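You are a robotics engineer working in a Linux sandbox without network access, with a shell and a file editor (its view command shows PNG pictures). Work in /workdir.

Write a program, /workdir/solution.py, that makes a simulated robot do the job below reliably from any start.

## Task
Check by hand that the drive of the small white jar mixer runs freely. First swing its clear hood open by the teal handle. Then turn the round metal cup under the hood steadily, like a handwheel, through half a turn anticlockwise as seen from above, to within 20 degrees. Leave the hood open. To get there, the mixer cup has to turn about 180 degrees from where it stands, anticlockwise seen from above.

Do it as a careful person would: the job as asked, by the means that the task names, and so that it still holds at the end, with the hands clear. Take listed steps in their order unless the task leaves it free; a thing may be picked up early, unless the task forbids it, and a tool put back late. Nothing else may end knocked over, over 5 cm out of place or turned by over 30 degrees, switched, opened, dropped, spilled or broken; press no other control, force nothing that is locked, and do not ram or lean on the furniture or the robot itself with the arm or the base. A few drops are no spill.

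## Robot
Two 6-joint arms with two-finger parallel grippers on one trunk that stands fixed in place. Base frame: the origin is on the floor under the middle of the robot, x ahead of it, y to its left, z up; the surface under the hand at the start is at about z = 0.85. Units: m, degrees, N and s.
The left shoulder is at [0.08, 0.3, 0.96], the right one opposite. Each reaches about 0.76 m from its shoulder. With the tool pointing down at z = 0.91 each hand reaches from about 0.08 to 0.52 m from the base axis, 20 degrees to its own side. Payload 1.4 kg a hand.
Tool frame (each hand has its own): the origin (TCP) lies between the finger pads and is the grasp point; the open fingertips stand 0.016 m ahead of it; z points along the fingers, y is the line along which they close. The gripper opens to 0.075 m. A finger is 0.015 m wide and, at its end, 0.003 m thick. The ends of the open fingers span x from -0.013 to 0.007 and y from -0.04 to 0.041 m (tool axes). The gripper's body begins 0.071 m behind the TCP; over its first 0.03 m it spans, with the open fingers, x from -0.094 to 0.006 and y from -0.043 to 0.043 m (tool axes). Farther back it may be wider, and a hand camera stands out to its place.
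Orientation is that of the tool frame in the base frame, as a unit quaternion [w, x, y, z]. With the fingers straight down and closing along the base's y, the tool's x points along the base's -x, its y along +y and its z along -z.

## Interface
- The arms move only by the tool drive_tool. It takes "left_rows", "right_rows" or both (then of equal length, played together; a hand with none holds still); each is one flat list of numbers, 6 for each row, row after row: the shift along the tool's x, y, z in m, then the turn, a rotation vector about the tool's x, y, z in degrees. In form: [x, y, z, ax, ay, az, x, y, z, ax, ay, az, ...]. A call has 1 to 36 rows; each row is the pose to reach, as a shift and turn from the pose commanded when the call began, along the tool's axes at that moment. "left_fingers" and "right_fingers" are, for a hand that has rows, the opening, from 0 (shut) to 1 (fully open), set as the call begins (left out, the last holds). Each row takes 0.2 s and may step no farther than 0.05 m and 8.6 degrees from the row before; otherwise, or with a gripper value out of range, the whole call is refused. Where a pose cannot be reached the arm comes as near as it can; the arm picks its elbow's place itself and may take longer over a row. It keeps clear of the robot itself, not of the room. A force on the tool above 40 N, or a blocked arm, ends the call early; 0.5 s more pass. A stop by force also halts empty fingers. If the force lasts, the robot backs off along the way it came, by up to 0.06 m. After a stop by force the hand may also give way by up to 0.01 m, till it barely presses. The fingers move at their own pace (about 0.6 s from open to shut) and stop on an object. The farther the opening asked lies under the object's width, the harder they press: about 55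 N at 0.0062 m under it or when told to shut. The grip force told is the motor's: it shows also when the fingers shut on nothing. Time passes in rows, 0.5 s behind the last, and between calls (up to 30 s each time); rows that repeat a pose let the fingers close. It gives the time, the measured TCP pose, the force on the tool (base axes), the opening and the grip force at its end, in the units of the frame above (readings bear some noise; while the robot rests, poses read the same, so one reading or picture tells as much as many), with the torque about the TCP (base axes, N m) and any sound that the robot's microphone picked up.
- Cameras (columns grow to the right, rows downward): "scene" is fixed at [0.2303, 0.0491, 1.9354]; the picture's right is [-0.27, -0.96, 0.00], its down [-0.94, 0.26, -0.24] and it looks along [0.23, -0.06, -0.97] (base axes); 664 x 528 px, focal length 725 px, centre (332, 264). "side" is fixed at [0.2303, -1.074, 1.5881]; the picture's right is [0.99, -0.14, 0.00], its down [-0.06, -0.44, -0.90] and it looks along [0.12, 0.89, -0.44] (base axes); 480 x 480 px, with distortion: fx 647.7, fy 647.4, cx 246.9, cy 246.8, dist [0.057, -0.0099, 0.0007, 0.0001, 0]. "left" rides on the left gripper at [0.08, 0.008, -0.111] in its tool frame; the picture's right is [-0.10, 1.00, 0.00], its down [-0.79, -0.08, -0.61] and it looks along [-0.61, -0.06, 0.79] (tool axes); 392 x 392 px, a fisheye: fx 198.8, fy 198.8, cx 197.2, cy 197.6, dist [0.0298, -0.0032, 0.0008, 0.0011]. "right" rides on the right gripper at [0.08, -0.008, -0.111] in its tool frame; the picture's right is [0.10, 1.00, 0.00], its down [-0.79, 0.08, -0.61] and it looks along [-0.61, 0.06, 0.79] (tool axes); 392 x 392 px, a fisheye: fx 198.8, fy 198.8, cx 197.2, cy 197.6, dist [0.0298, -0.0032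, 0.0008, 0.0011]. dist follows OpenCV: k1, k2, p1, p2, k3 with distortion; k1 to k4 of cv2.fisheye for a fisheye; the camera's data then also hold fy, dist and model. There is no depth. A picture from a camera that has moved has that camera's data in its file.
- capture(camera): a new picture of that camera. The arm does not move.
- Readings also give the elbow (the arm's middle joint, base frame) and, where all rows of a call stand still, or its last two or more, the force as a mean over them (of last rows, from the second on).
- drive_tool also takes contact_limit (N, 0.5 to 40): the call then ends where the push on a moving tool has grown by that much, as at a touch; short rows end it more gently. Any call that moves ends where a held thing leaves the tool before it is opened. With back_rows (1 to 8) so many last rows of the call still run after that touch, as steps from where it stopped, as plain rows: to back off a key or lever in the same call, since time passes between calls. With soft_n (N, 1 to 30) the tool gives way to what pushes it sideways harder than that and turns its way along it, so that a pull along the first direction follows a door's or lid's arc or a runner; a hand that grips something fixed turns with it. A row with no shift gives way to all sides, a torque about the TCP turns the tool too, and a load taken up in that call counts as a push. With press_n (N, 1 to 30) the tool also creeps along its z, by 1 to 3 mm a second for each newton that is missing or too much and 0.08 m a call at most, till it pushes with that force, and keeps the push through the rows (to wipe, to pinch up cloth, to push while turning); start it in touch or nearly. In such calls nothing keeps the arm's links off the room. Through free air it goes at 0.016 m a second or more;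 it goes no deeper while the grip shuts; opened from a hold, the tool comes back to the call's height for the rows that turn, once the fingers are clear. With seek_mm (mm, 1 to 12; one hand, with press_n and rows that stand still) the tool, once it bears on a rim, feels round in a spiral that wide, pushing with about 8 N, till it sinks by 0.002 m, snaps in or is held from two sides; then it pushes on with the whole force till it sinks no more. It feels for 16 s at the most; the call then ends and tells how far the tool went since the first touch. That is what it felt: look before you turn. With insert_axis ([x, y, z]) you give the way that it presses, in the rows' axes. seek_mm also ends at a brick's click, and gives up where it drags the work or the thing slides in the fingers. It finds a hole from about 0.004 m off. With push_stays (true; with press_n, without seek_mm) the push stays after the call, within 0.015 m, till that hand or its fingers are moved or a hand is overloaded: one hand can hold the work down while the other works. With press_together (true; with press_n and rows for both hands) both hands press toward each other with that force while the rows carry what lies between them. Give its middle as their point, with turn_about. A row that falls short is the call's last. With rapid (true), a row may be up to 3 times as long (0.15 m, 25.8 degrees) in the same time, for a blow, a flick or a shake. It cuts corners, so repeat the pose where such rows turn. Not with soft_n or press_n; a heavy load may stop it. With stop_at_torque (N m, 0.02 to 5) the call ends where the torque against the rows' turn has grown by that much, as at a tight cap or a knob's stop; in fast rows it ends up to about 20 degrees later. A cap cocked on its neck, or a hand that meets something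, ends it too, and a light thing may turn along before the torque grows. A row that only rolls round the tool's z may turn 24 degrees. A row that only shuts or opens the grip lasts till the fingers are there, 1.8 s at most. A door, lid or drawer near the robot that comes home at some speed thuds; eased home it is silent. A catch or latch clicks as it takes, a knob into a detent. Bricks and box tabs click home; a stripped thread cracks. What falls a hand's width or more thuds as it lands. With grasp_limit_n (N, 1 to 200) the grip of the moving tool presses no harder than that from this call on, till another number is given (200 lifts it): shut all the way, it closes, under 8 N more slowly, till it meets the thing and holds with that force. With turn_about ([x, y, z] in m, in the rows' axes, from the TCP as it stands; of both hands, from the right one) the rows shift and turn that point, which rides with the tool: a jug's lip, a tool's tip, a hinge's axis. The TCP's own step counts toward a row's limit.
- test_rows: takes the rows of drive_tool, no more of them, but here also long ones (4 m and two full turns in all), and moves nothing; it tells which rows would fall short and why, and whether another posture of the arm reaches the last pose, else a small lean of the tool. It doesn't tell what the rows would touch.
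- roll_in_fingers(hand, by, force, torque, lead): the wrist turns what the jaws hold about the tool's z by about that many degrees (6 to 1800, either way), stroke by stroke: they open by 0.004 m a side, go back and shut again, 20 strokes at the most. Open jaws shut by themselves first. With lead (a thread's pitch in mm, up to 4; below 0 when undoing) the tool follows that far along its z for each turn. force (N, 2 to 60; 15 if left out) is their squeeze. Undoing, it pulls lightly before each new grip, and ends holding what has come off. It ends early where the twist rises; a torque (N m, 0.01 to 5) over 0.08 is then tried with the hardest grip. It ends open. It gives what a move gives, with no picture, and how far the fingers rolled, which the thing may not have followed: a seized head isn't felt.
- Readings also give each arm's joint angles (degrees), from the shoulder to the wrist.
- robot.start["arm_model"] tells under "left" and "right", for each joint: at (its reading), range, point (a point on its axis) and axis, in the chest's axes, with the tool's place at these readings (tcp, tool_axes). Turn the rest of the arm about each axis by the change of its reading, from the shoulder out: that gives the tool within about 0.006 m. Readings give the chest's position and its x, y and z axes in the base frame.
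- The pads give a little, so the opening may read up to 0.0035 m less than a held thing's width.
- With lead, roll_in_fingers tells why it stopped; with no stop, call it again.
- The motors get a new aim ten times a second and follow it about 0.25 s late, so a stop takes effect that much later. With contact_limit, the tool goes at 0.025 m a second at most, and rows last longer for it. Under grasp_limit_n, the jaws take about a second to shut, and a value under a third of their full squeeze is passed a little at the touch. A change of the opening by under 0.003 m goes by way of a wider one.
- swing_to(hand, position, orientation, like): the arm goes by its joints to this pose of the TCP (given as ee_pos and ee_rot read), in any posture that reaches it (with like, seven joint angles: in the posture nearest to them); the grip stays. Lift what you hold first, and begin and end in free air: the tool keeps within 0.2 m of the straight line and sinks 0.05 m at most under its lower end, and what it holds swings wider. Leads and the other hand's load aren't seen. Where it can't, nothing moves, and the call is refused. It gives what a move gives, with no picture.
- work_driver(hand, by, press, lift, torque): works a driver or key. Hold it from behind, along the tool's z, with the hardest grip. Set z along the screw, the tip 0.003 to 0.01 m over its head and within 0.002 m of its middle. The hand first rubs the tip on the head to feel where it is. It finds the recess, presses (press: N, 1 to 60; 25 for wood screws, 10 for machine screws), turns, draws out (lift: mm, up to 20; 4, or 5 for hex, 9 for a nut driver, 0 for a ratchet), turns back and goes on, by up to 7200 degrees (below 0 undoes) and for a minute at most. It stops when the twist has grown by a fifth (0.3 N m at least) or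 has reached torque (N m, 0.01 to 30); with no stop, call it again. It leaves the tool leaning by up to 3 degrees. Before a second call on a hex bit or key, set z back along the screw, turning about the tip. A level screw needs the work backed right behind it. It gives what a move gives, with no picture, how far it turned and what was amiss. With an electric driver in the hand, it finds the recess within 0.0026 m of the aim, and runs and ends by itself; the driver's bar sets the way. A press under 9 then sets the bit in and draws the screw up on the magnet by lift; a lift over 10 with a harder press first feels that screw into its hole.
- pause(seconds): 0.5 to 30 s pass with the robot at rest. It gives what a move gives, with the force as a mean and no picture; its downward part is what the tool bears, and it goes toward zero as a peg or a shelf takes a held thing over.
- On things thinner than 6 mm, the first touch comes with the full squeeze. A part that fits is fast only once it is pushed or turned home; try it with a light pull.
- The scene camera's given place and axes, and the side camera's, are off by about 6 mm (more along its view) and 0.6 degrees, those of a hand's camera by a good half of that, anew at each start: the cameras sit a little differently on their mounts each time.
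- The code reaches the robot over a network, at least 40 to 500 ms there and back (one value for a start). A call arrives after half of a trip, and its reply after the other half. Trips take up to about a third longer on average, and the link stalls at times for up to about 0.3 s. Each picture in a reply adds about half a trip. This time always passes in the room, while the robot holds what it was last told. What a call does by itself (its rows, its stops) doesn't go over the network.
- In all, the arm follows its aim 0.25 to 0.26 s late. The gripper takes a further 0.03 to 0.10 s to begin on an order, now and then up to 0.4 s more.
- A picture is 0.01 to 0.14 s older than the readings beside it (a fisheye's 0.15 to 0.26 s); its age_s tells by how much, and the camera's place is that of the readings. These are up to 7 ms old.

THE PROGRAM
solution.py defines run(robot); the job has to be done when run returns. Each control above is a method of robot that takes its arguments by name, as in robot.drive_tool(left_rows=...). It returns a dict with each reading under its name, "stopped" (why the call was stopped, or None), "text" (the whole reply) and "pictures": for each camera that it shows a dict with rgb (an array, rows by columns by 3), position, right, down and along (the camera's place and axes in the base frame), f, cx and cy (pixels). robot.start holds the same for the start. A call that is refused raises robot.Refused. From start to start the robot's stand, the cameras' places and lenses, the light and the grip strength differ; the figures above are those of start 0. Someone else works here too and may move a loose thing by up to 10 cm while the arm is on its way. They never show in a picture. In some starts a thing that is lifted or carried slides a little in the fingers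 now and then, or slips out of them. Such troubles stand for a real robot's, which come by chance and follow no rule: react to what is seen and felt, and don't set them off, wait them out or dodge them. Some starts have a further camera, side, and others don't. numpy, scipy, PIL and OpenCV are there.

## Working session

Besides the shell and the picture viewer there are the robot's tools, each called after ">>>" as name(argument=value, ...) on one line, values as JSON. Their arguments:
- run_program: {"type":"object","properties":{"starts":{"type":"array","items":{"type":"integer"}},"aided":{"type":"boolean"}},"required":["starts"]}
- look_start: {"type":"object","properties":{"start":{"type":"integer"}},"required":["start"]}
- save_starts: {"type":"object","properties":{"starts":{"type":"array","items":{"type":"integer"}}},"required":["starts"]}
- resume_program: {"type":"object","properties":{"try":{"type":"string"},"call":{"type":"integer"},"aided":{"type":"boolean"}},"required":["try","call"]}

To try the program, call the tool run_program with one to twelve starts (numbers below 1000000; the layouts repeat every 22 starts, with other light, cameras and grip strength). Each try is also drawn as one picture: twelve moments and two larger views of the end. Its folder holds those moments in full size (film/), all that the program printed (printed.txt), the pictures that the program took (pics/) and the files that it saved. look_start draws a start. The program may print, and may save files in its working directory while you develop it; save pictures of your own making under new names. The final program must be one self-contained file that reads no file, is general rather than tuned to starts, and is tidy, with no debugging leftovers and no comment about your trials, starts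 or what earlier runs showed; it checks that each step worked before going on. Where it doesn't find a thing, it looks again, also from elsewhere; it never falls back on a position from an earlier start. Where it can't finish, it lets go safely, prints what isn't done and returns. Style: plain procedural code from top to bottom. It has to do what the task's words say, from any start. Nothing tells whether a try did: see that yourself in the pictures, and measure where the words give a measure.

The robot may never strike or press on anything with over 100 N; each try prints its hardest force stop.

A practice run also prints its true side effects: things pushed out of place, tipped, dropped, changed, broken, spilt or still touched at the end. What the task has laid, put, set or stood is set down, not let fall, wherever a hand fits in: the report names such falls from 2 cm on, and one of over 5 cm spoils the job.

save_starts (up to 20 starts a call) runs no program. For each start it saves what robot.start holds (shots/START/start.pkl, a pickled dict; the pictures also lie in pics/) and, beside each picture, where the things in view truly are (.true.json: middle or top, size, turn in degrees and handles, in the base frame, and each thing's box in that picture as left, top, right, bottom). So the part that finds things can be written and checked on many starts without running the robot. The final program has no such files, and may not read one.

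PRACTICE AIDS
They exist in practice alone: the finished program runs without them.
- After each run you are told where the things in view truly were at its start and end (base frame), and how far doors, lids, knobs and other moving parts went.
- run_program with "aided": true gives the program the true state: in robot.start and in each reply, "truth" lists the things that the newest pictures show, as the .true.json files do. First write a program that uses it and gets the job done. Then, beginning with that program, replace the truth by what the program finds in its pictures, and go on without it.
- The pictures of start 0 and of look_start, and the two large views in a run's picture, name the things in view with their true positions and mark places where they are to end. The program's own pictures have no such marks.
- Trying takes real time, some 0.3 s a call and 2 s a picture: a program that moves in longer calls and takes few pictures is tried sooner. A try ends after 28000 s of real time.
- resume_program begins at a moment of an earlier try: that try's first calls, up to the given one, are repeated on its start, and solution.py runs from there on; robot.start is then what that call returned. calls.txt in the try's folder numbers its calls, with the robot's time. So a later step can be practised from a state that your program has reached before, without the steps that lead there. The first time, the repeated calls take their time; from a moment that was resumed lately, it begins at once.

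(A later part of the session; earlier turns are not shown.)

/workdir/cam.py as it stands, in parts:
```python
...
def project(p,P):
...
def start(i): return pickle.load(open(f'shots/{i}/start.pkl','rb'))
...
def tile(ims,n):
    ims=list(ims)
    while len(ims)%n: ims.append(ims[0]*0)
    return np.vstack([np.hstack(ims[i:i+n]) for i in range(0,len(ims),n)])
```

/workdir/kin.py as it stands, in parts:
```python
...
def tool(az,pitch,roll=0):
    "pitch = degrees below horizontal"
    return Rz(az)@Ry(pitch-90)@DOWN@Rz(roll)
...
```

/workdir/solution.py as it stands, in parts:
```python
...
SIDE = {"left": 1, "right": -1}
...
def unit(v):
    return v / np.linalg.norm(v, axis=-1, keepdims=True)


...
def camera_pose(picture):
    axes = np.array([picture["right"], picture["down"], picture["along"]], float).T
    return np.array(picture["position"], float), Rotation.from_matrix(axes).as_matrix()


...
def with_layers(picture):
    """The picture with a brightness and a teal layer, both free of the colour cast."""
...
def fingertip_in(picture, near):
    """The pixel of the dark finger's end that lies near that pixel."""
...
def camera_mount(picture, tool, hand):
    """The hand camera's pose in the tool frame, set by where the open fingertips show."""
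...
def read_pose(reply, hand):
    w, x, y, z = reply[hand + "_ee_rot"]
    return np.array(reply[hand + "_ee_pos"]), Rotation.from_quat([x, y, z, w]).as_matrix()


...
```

View /workdir/v/show.png

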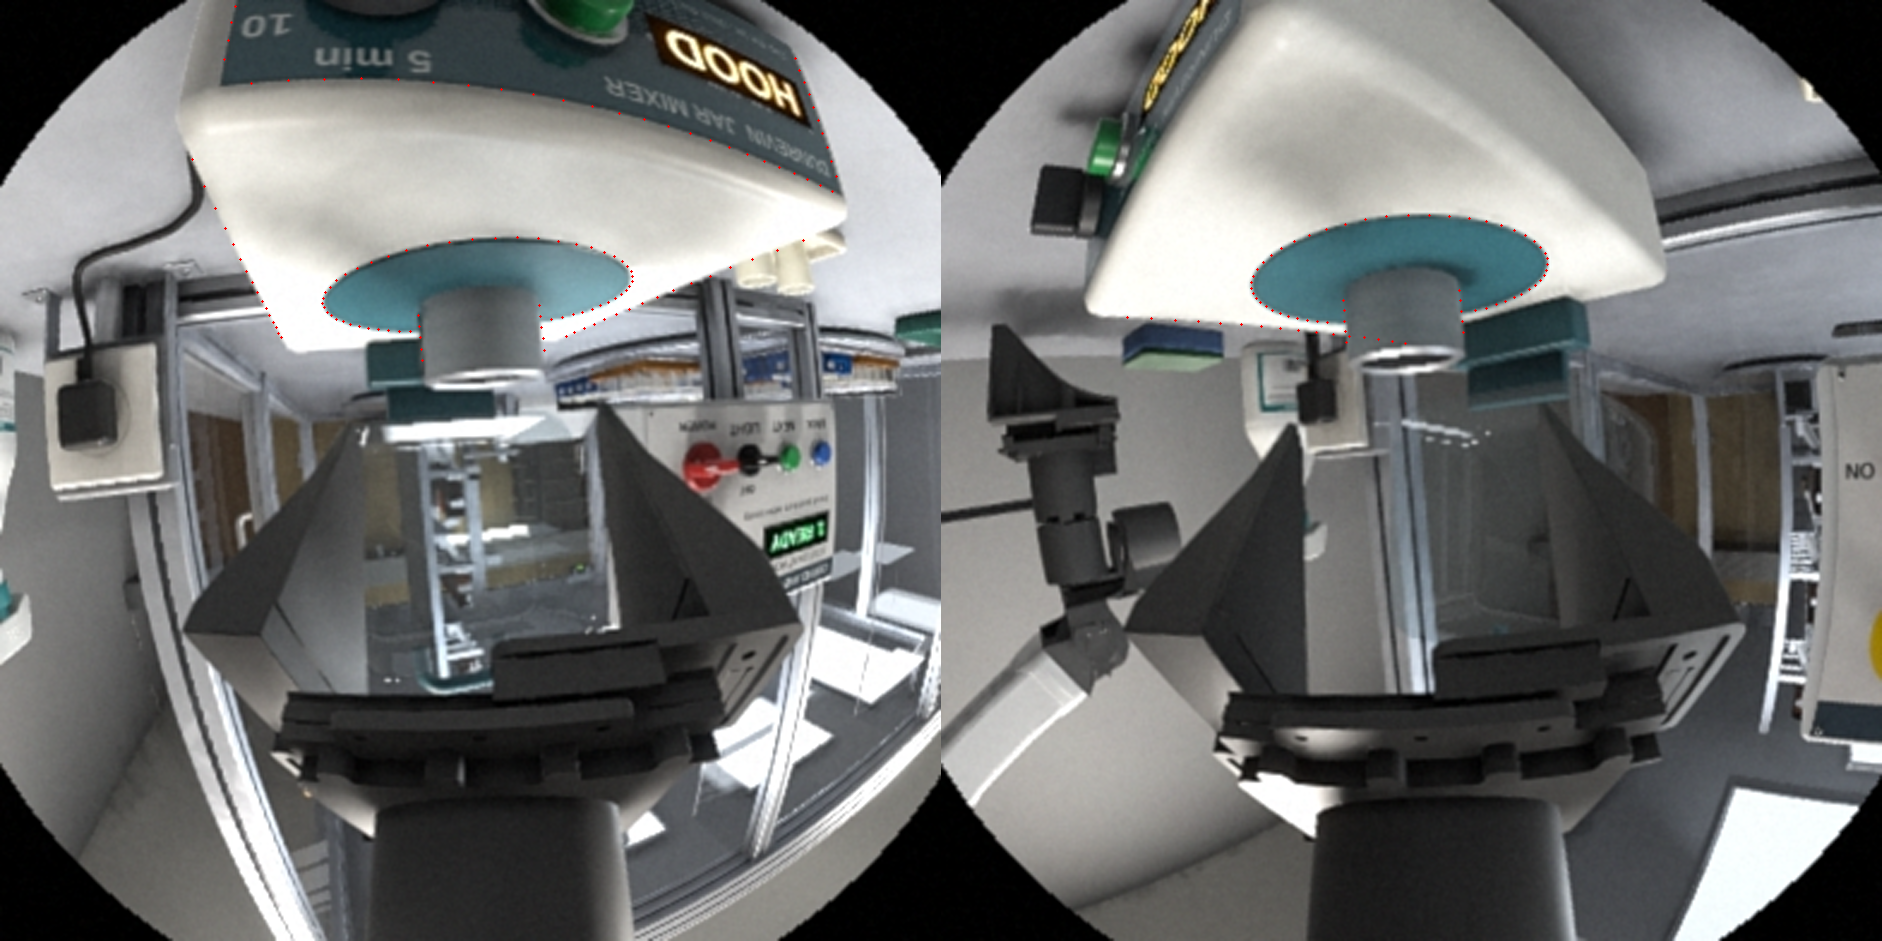

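```bash
cd /workdir; cat ba.py | head -120; cat shots/2/pics/000_scene.true.json | head -c 3000
```

```text
from cam import *
from scipy.optimize import least_squares
from scipy.ndimage import map_coordinates
from scipy.sparse import lil_matrix
def rot(v): return cv2.Rodrigues(np.asarray(v,float))[0]
def unit(v): return v/np.linalg.norm(v,axis=-1,keepdims=True)
G0=dict(dr=.055,dz=.071,px=-.1105,ph=.078,pt=.064,pb=.008,hx=-.089,hz=.135,hh=.024,hc=.011,ht=.0047,cr=.022,cz=.104,
 bx0=-.11,bx1=.1,bh=.085,bt=.07,br=.006,sy0=.014,sy1=.068,sz0=.031,sz1=.049)
def seg(a,b,n): return np.linspace(a,b,n),np.tile(unit(np.subtract(b,a)),(n,1))
def model(g,eye):
    "list of (name, points, outward, channel, sign) ; sign=+1: value rises outward"
    out=[]
    a=np.linspace(0,2*np.pi,60,endpoint=False);N=np.c_[np.cos(a),np.sin(a),0*a]
    out.append(('disc',N*g['dr']+[0,0,g['dz']],N,0,1))
    for nm,p,q,n,k in (('ptop',[g['px'],-.07,g['pt']],[g['px'],.07,g['pt']],[0,0,1],24),('pl',[g['px'],g['ph'],.016],[g['px'],g['ph'],.058],[0,1,0],8),('pr',[g['px'],-g['ph'],.016],[g['px'],-g['ph'],.058],[0,-1,0],8)):
        out.append((nm,np.linspace(p,q,k),np.tile(n,(k,1))*1.,0,1))
    out.append(('pbot',np.linspace([g['px'],-.02,g['pb']],[g['px'],.07,g['pb']],14),np.tile([0,0,-1.],(14,1)),1,-1))
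    x=g['px']
    for nm,p,q,n,k in (('st',[x,.02,g['sz1']],[x,.062,g['sz1']],[0,0,1],8),('sb',[x,.02,g['sz0']],[x,.062,g['sz0']],[0,0,-1],8),('sl',[x,g['sy1'],.035],[x,g['sy1'],.045],[0,1,0],3),('sr',[x,g['sy0'],.035],[x,g['sy0'],.045],[0,-1,0],3)):
        out.append((nm,np.linspace(p,q,k),np.tile(n,(k,1))*1.,1,1))
    P=[];T=[]
    p,t=seg([g['hx'],-(g['hh']-g['hc']),g['hz']],[g['hx'],g['hh']-g['hc'],g['hz']],7);P.append(p);T.append(t)
    for s in (1,-1):
        b=np.radians([22,45,68]);P.append(np.c_[g['hx']+g['hc']*(1-np.cos(b)),s*(g['hh']-g['hc']+g['hc']*np.sin(b)),0*b+g['hz']]);T.append(np.c_[np.sin(b),s*np.cos(b),0*b])
        p,t=seg([g['hx']+g['hc'],s*g['hh'],g['hz']],[-.069,s*g['hh'],g['hz']],3);P.append(p);T.append(t)
    P=np.vstack(P);T=np.vstack(T);N=unit(np.cross(T,P-eye))
    out.append(('handle',np.vstack([P+N*g['ht'],P-N*g['ht']]),np.vstack([N,-N]),1,-1))
    d=np.hypot(*eye[:2]);b=np.arctan2(eye[1],eye[0]);w=np.arccos(g['cr']/d)
    zs=np.linspace(.08,.098,5)
    N=np.array([[np.cos(b+s*w),np.sin(b+s*w),0] for s in (1,-1) for z in zs])
    out.append(('cup',N*g['cr']+np.outer(np.r_[zs,zs],[0,0,1]),N,1,1))
    r=g['br'];x0,x1,h,z=g['bx0']+r,g['bx1']-r,g['bh']-r,g['bt']-r
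    for nm,p,q,n in (('bl',[x0+.01,h,z],[x1-.01,h,z],[0,1,0]),('br',[x0+.01,-h,z],[x1-.01,-h,z],[0,-1,0]),('bb',[x1,-h+.01,z],[x1,h-.01,z],[1,0,0])):
        P,T=seg(p,q,16);N=unit(np.cross(T,P-eye));N*=np.sign(N@(np.array(n)+[0,0,1]))[:,None]
        out.append((nm,P+N*r,N,0,-1))
    return out
def visible(nm,P,N,eye):
    v=unit(eye-P)
    if nm in('ptop','pl','pr','pbot','st','sb','sl','sr'): return v[:,0]<-.2
    if nm=='disc':
        ok=v[:,2]>.1
        for t in np.linspace(0,.1,30):
            Q=P+v*t;ok&=~((np.hypot(Q[:,0],Q[:,1])<.025)&(Q[:,2]<.108))
        return ok
    if nm=='bl': return v[:,1]<-.05
    if nm=='br': return v[:,1]>.05
    if nm=='bb': return (v[:,0]<-.05)&(np.abs(P[:,1])>.045)
    return np.ones(len(P),bool)
def chans(rgb):
    im=cv2.GaussianBlur(rgb.astype(np.float32),(0,0),.6);R,G,B=im.transpose(2,0,1)
    return [(R+G+B)/765,(np.minimum(G,B)-R)/(R+G+B+30)*3]
def moved(v,x):
    p=dict(v['pic']);R=rot(x[:3])
    for k in ('right','down','along'): p[k]=R@p[k]
    p['position']=p['position']-v['org']+x[3:];return p
def match(v,g,reach):
    p=moved(v,v['x']);res=[]
    for k,(nm,P,N,ch,sg) in enumerate(model(g,p['position'])):
        u=project(p,P);n=unit(project(p,P+N*1e-4)-u)
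        if nm not in('handle','cup','bl','br','bb'):
            T=np.cross(N,[0,0,1] if nm=='disc' else [1,0,0]);t=unit(project(p,P+T*1e-4)-u);m=np.c_[-t[:,1],t[:,0]];n=m*np.sign((m*n).sum(1))[:,None]
        s=np.arange(-reach,reach+.01,.25);Q=u[:,None]+s[None,:,None]*n[:,None]
        f=lambda d:map_coordinates(v['ch'][ch],[(Q+d*n[:,None])[...,1],(Q+d*n[:,None])[...,0]],order=1,mode='nearest')
        e=sg*(f(1)-f(-1));i=e.argmax(1);ar=np.arange(len(P))
        ok=visible(nm,P,N,p['position'])&(e[ar,i]>.08)&(i>0)&(i<len(s)-1)
        res.append((np.flatnonzero(ok),Q[ar,i][ok],n[ok]))
    v['m']=res
def resid(v,g,x):
    p=moved(v,x);r=[]
    for (nm,P,N,ch,sg),(i,q,n) in zip(model(g,p['position']),v['m']): r.append(((project(p,P[i])-q)*n).sum(1))
    return np.concatenate(r)
def prior(v,x): return x/v['sig']*.5
def coarse(v,g):
    p=moved(v,v['x']);best=[]
    t=cv2.GaussianBlur(np.clip(v['ch'][1],0,.35),(0,0),1.5)
    M=[(P[visible(nm,P,N,p['position'])],N[visible(nm,P,N,p['position'])]) for nm,P,N,ch,sg in model(g,p['position']) if nm in('disc','ptop','pl','pr','pbot')]
    P=np.vstack([m[0] for m in M]);N=np.vstack([m[1] for m in M])
    for a in np.radians(np.arange(-6,7,2)):
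        x=np.r_[a*p['along'],0,0,0];q=moved(v,x);ui=project(q,P-N*.004);uo=project(q,P+N*.004)
        d=np.mgrid[-30:31:1,-30:31:1].reshape(2,-1).T
        S=lambda u:map_coordinates(t,[u[None,:,1]+d[:,1:],u[None,:,0]+d[:,:1]],order=0).mean(1)
        sc=S(ui)-S(uo);k=sc.argmax()
        best.append((sc[k],x+np.r_[(d[k,1]*p['right']-d[k,0]*p['down'])/p['f'],0,0,0]))
    v['x']=max(best,key=lambda b:b[0])[1]
def fit1(v,g):
    for reach in (6,4,3,2,2):
        match(v,g,reach);v['x']=least_squares(lambda x:np.r_[resid(v,g,x),prior(v,x)],v['x'],loss='cauchy',f_scale=reach/4,x_scale=v['sig']).x
def draw(v,g,K=3.4,W=190):
    p=moved(v,v['x']);c=project(p,np.array([-.03,0,.07])).astype(int)-W//2
    im=cv2.copyMakeBorder(p['rgb'][...,::-1],200,200,200,200,0)[c[1]+200:c[1]+200+W,c[0]+200:c[0]+200+W]
    im=cv2.resize(im,None,fx=K,fy=K,interpolation=cv2.INTER_CUBIC)
    for (nm,P,N,ch,sg),(i,q,n) in zip(model(g,p['position']),v['m']):
        for u in project(p,P[i]): cv2.circle(im,tuple(((u-c+.5)*K-.5).round().astype(int)),1,(0,0,255),-1)
    a=np.linspace(0,6.28,40)
    for z in (g['cz'],.074):
      for u in project(p,np.c_[np.cos(a)*g['cr'],np.sin(a)*g['cr'],0*a+z]): cv2.circle(im,tuple(((u-c+.5)*K-.5).round().astype(int)),0,(0,255,255),-1)
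    return im
def view(p,y,hand):
    return dict(pic=p,org=np.array([.55,y,.85]),ch=chans(p['rgb']),x=np.zeros(6),sig=np.array([.06]*3+[.012]*3 if hand else [.008]*3+[.005]*3))
if __name__=='__main__':
    log=pickle.load(open('runs/003_start2/log.pkl','rb'))
    V=[view(c['pictures']['left'],.005,1) for r,c in log[::3]]
    for i in range(16):
        V.append(view(start(i)['pictures']['scene'],truth(i)['mixer cup']['centre'][1],0))
    for i in (3,4,5,6,7,18): V.append(view(start(i)['pictures']['side'],truth(i)['mixer cup']['centre'][1],0))
    g=dict(G0)
    for v in V: coarse(v,g);fit1(v,g)
    keys=[k for k in g if k not in('cz','bh','hx','hz')]
    for it in range(4):
        for v in V: match(v,g,3 if it<2 else 2)
        def F(z):
            gg={**g,**dict(zip(keys,z))};X=z[len(keys):].reshape(-1,6)
            return np.concatenate([np.r_[resid(v,gg,x),prior(v,x)] for v,x in zip(V,X)]+[(z[:len(keys)]-[G0[k] for k in keys])/.01])
        n=[len(resid(v,g,v['x']))+6 for v in V];S=lil_matrix((sum(n)+len(keys),len(keys)+6*len(V)));S[:,:len(keys)]=1;o=0
        for j,m in enumerate(n): S[o:o+m,len(keys)+6*j:len(keys)+6*j+6]=1;o+=m
        r=least_squares(F,np.r_[[g[k] for k in keys],np.concatenate([v['x'] for v in V])],jac_sparsity=S,loss='cauchy',f_scale=.5,x_scale='jac',max_nfev=25,tr_options=dict(atol=1e-10,btol=1e-10,maxiter=2000))
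        g.update(zip(keys,r.x))
        for v,x in zip(V,r.x[len(keys):].reshape(-1,6)): v['x']=x
        print({k:round(float(a),4) for k,a in g.items()},np.median(abs(r.fun)))
    for v in V: print(np.degrees(v['x'][:3]).round(1),(v['x'][3:]*1000).round(1),np.median(abs(resid(v,g,v['x']))).round(2),len(resid(v,g,v['x'])))
{"time_s": 0.0, "things": [{"name": "mixer hood", "centre": [0.55, 0.005, 0.977], "handles": [[0.461, 0.005, 0.985]], "moves": "turns", "axis": [0.0, 1.0, 0.0], "pivot": [0.632, 0.005, 0.955], "now": -0.0, "shut_open": [0.0, 80.0], "box": [355, 148, 478, 270]}, {"name": "mixer cup", "centre": [0.55, 0.005, 0.94], "moves": "turns", "axis": [0.0, 0.0, 1.0], "pivot": [0.55, 0.005, 0.928], "now": -0.0, "shut_open": [0.0, 360.0], "box": [397, 195, 433, 232]}, {"name": "sponge", "centre": [0.57, -0.35, 0.866], "corners": [[0.619, -0.328, 0.853], [0.531, -0.313, 0.853], [0.521, -0.372, 0.867], [0.609, -0.387, 0.879]], "top_z": 0.882, "box": [549, 378, 602, 443]}, {"name": "crucible", "centre": [0.583, 0.255, 0.872], "size": [0.028, 0.026, 0.036], "yaw": -90.0, "tilt": 0, "foot_top_z": [0.854, 0.89], "box": [324, 72, 342, 97]}, {"name": "firing tray", "centre": [0.585, 0.23, 0.857], "size": [0.11, 0.075, 0.014], "yaw": -92.0, "tilt": 0, "foot_top_z": [0.85, 0.864], "box": [305, 60, 380, 140]}, {"name": "crucible", "centre": [0.583, 0.21, 0.872], "size": [0.028, 0.026, 0.036], "yaw": -53.0, "tilt": 0, "foot_top_z": [0.854, 0.89], "box": [341, 94, 358, 119]}, {"name": "jar mixer cord", "centre": [0.606, -0.155, 0.863], "corners": [[0.654, -0.207, 0.902], [0.53, -0.084, 0.872], [0.53, -0.084, 0.872], [0.647, -0.214, 0.867]], "top_z": 0.915, "box": [434, 273, 553, 308]}, {"name": "mixer time dial", "centre": [0.429, -0.044, 0.888], "handles": [[0.422, -0.044, 0.888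]], "moves": "turns", "axis": [1.0, 0.0, 0.0], "pivot": [0.44, -0.044, 0.888], "now": 0.0, "shut_open": [0.0, 90.0], "box": [354, 283, 375, 303]}, {"name": "jar mixer plug", "centre": [0.663, -0.21, 0.945], "size": [0.036, 0.04, 0.043], "yaw": -90.0, "tilt": 90, "foot_top_z": [0.925, 0.965], "box": [549, 279, 581, 309]}, {"name": "cell light switch", "centre": [0.647, 0.265, 1.016], "handles": [[0.64, 0.265, 1.016]], "moves": "turns", "axis": [1.0, 0.0, 0.0], "pivot": [0.658, 0.265, 1.016], "now": 90.0, "shut_open": [0.0, 90.0], "box": [353, 0, 376, 26]}, {"name": "back button", "centre": [0.652, 0.375, 1.018], "handles": [[0.647, 0.375, 1.018]], "moves": "slides", "axis": [1.0, 0.0, 0.0], "now": -0.0, "shut_open": [0.0, 0.004]}, {"name": "cell power switch", "centre": [0.648, 0.21, 1.016], "handles": [[0.64, 0.21, 1.016]], "moves": "turns", "axis": [1.0, 0.0, 0.0], "pivot": [0.658, 0.21, 1.016], "now": 90.0, "shut_open": [0.0, 90.0], "box": [374, 28, 404, 60]}, {"name": "mixer start button", "centre": [0.434, -0.003, 0.89], "handles": [[0.429, -0.003, 0.89]], "moves": "slides", "axis": [1.0, 0.0, 0.0], "now": -0.0, "shut_open": [0.0, 0.004], "box": [345, 264, 355, 276]}, {"name": "emergency stop button", "centre": [0.63, 0.21, 1.093], "handles": [[0.624, 0.21, 1.093]], "moves": "slides", "axis": [1.0, 0.0, 0.0], "now": 0.0, "shut_open": [0.0, 0.008], "box": [371, 8, 399, 39]}, {"name": "cleaner spray bottle", "centre": [0.715, -0.372, 0.985], "size": [0.111, 0.058, 0.27], "yaw": 0.0, "tilt": 0, "f
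```

View /workdir/runs/004_start2/film.png

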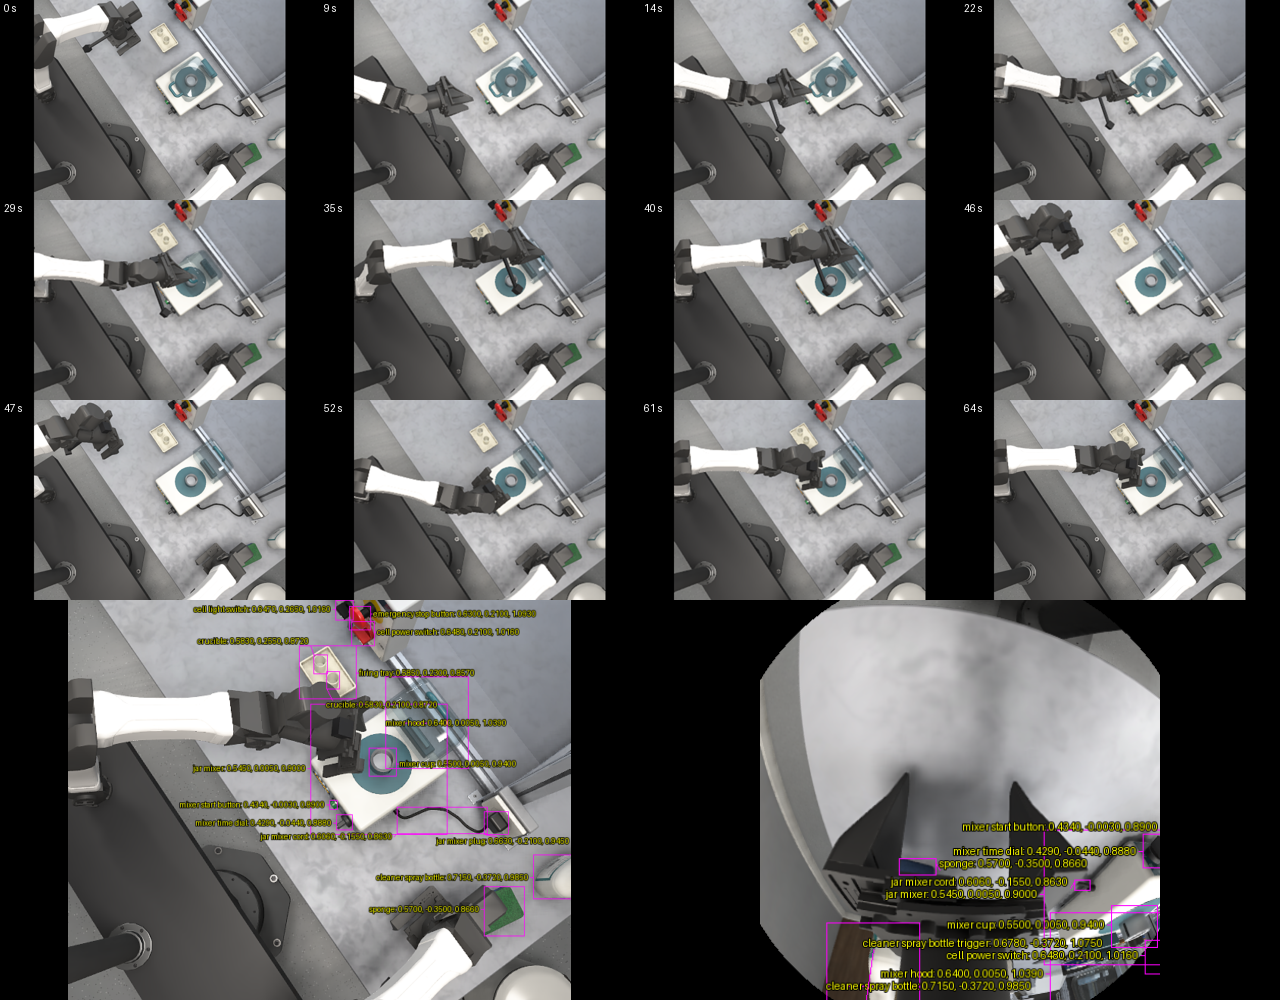

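```bash
cd /workdir; cat > t16.py <<'E'
import pickle,numpy as np,cv2
import solution as S
from cam import tile
log=pickle.load(open('runs/004_start2/log.pkl','rb'))
Z=8
ims=[]
for i in (3,4,5,0):
    L=log[i];p=L['picture'];cam=L['camera']
    c=S.project(p,cam,np.array([0.06,0,0.09])).astype(int)-[60,45]
    im=cv2.resize(np.ascontiguousarray(p['rgb'][c[1]:c[1]+90,c[0]:c[0]+120,::-1]),None,fx=Z,fy=Z,interpolation=cv2.INTER_CUBIC)
    im=(255*(im/255)**.7).astype(np.uint8)
    def pts(a,b,col):
        for u in S.project(p,cam,np.linspace(a,b,12)): cv2.circle(im,tuple(np.round((u-c+.5)*Z-.5).astype(int).tolist()),1,col,-1)
    x0,x1,w,z0,z1=0.074,0.094,0.035,0.0745,0.099
    for x in (x0,x1):
        for z in (z0,z1): pts([x,-w,z],[x,w,z],(0,0,255))
        for y in (-w,w): pts([x,y,z0],[x,y,z1],(0,0,255))
    r=S.BODY_ROUNDING
    P=np.linspace([.1-r,-.07,.0745-r],[.1-r,.07,.0745-r],20);out=S.unit(np.cross([0,1,0],P-cam[0]));out*=np.sign(out@[1,0,1])[:,None]
    for u in S.project(p,cam,P+r*out): cv2.circle(im,tuple(np.round((u-c+.5)*Z-.5).astype(int).tolist()),2,(0,255,0),-1)
    ims.append(im)
cv2.imwrite('v/show.png',tile(ims,2))
E
python t16.py
```

```text
(no output)
```

View /workdir/v/show.png

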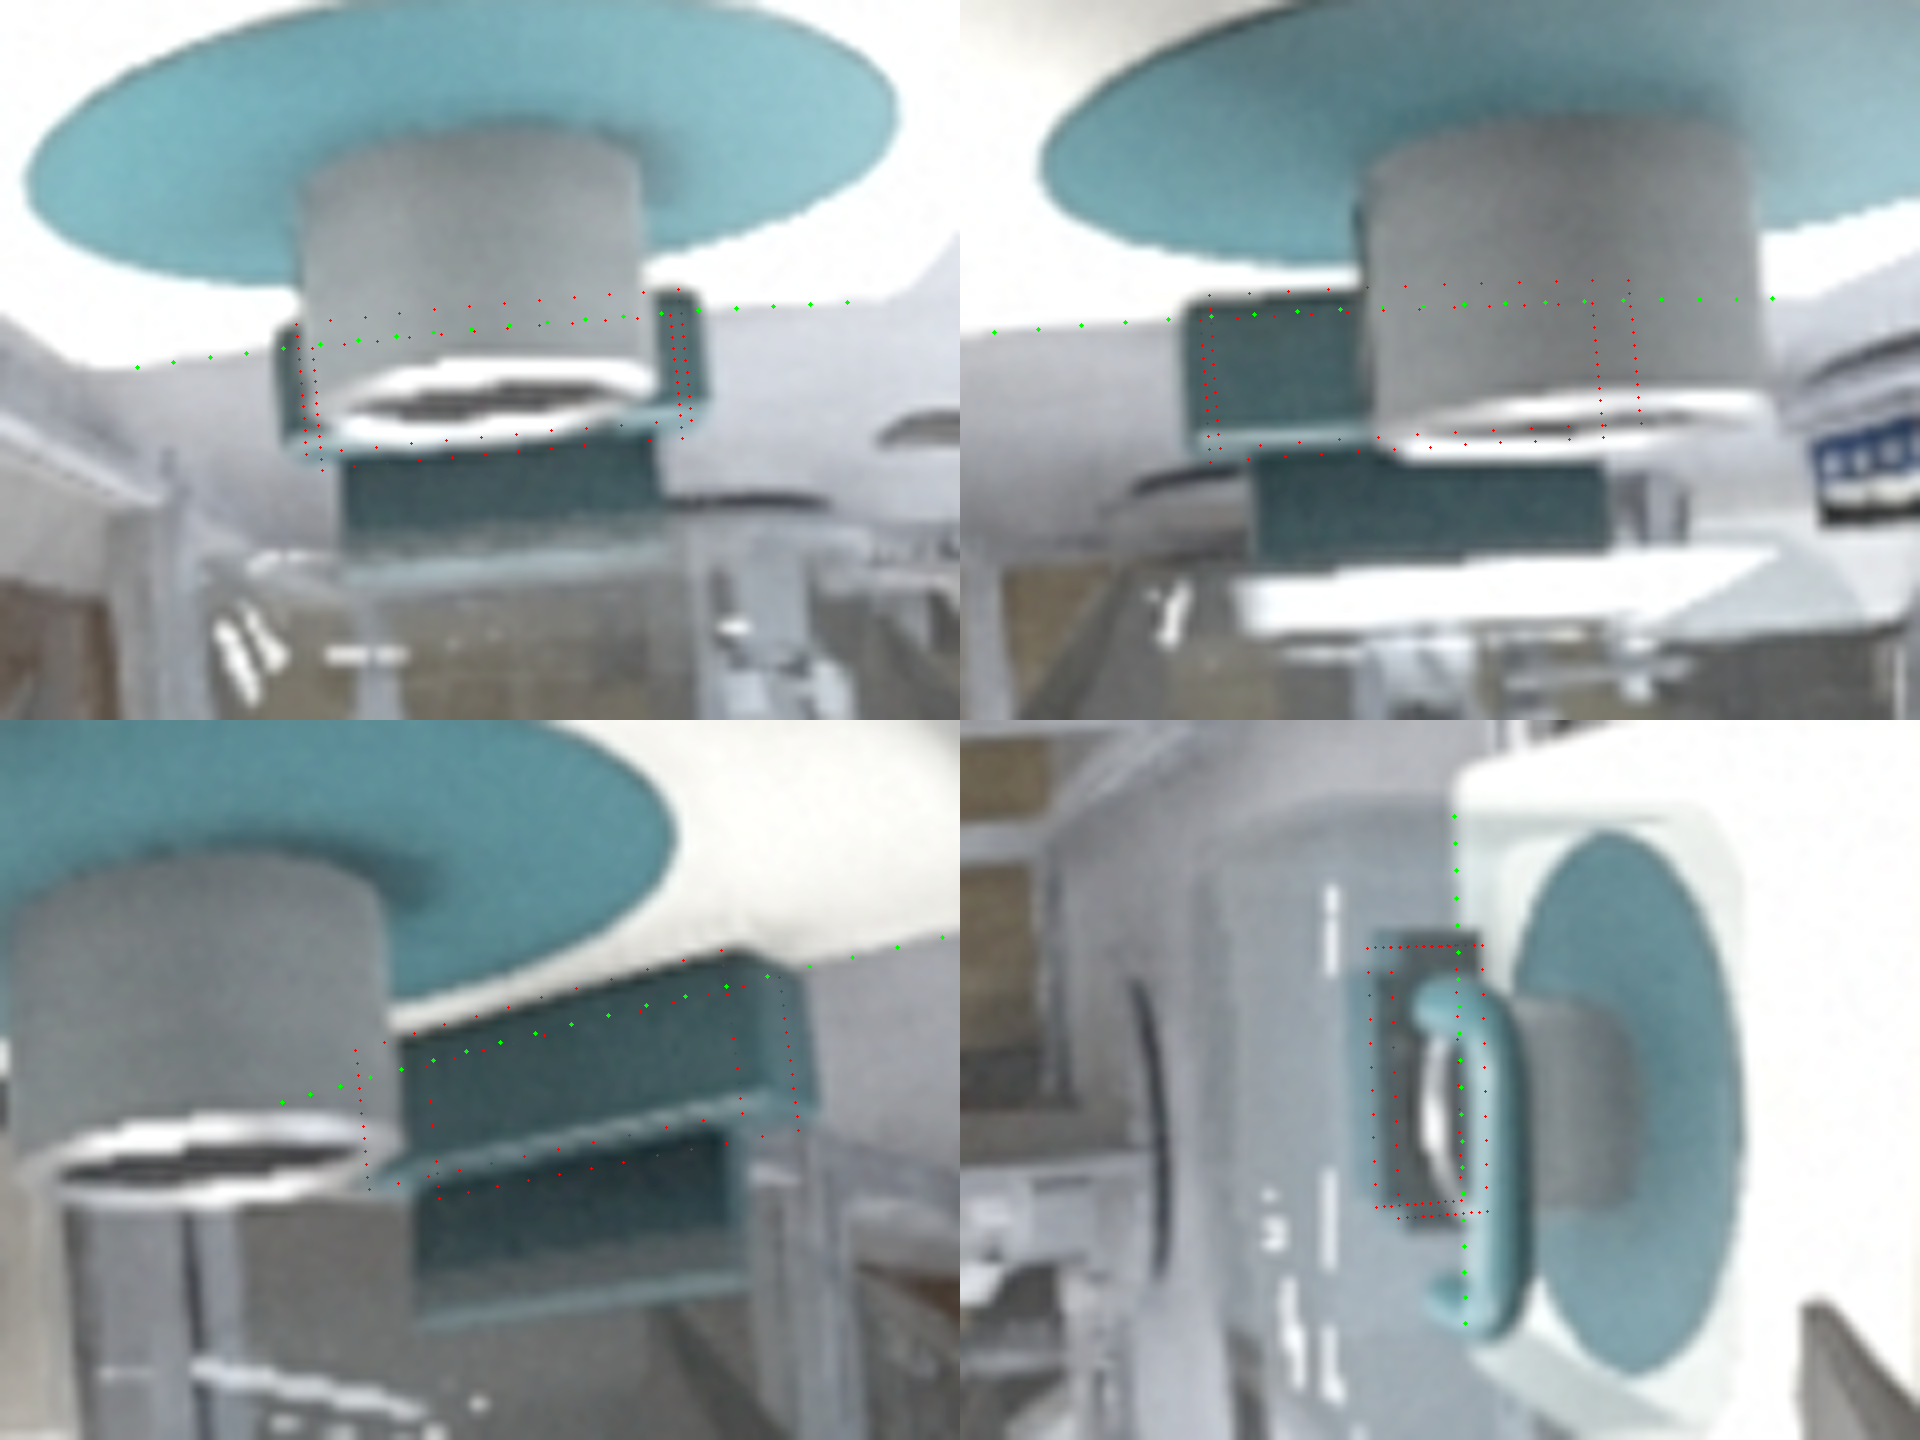

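```bash
cd /workdir; cat > t17.py <<'E'
import pickle,numpy as np,cv2
import solution as S
from cam import tile,start
ims=[]
for i in (1,22,23,25,2,7):
    st=start(i);hand='right'
    p=S.with_layers(st['pictures'][hand]);tool=S.read_pose(st,hand)
    mount = S.CAMERA_MOUNT * [1, S.SIDE[hand], 1], tool[1].T @ S.camera_pose(p)[1]
    tips = np.array([S.FINGERTIP * [1, -1, 1], S.FINGERTIP])
    near=S.project(p,mount,tips)
    seen=[S.fingertip_in(p,n) for n in near]
    print(i,near.round(1).tolist(),seen,S.camera_mount(p,tool,hand))
    Z=4;c=np.array([90,120])
    im=cv2.resize(np.ascontiguousarray(p['rgb'][c[1]:c[1]+150,c[0]:c[0]+210,::-1]),None,fx=Z,fy=Z,interpolation=cv2.INTER_CUBIC)
    for u in near: cv2.circle(im,tuple(np.round((u-c+.5)*Z-.5).astype(int).tolist()),3,(0,0,255),-1)
    for u in seen:
        if u is not None: cv2.circle(im,tuple(np.round((u-c+.5)*Z-.5).astype(int).tolist()),3,(0,255,0),-1)
    ims.append(im)
cv2.imwrite('v/show.png',tile(ims,2))
E
python t17.py
```

```text
1 [[145.1, 169.5], [248.5, 178.3]] [array([146.1878, 169.625 ]), array([243.1445, 183.125 ])] None
22 [[145.1, 169.5], [248.4, 178.2]] [array([146.2182, 169.375 ]), array([246.6438, 182.125 ])] None
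23 [[144.6, 169.4], [248.0, 178.3]] [array([151.1316, 164.875 ]), array([242.4146, 176.125 ])] None
25 [[145.1, 169.4], [248.6, 177.9]] [array([136.7339, 167.125 ]), array([244.9583, 179.625 ])] None
2 [[145.0, 169.9], [248.4, 178.6]] [array([146.8462, 167.625 ]), array([249.5619, 177.375 ])] (array([ 0.0798, -0.0085, -0.1124]), array([[ 0.098 , -0.7884, -0.6074],
       [ 0.9952,  0.0782,  0.059 ],
       [ 0.001 , -0.6102,  0.7922]]))
7 [[145.0, 169.6], [248.3, 178.4]] [array([145.2598, 165.625 ]), array([249.9262, 175.625 ])] (array([ 0.0774, -0.0078, -0.1107]), array([[ 0.0986, -0.7875, -0.6083],
       [ 0.9951,  0.0786,  0.0595],
       [ 0.0009, -0.6112,  0.7914]]))
```

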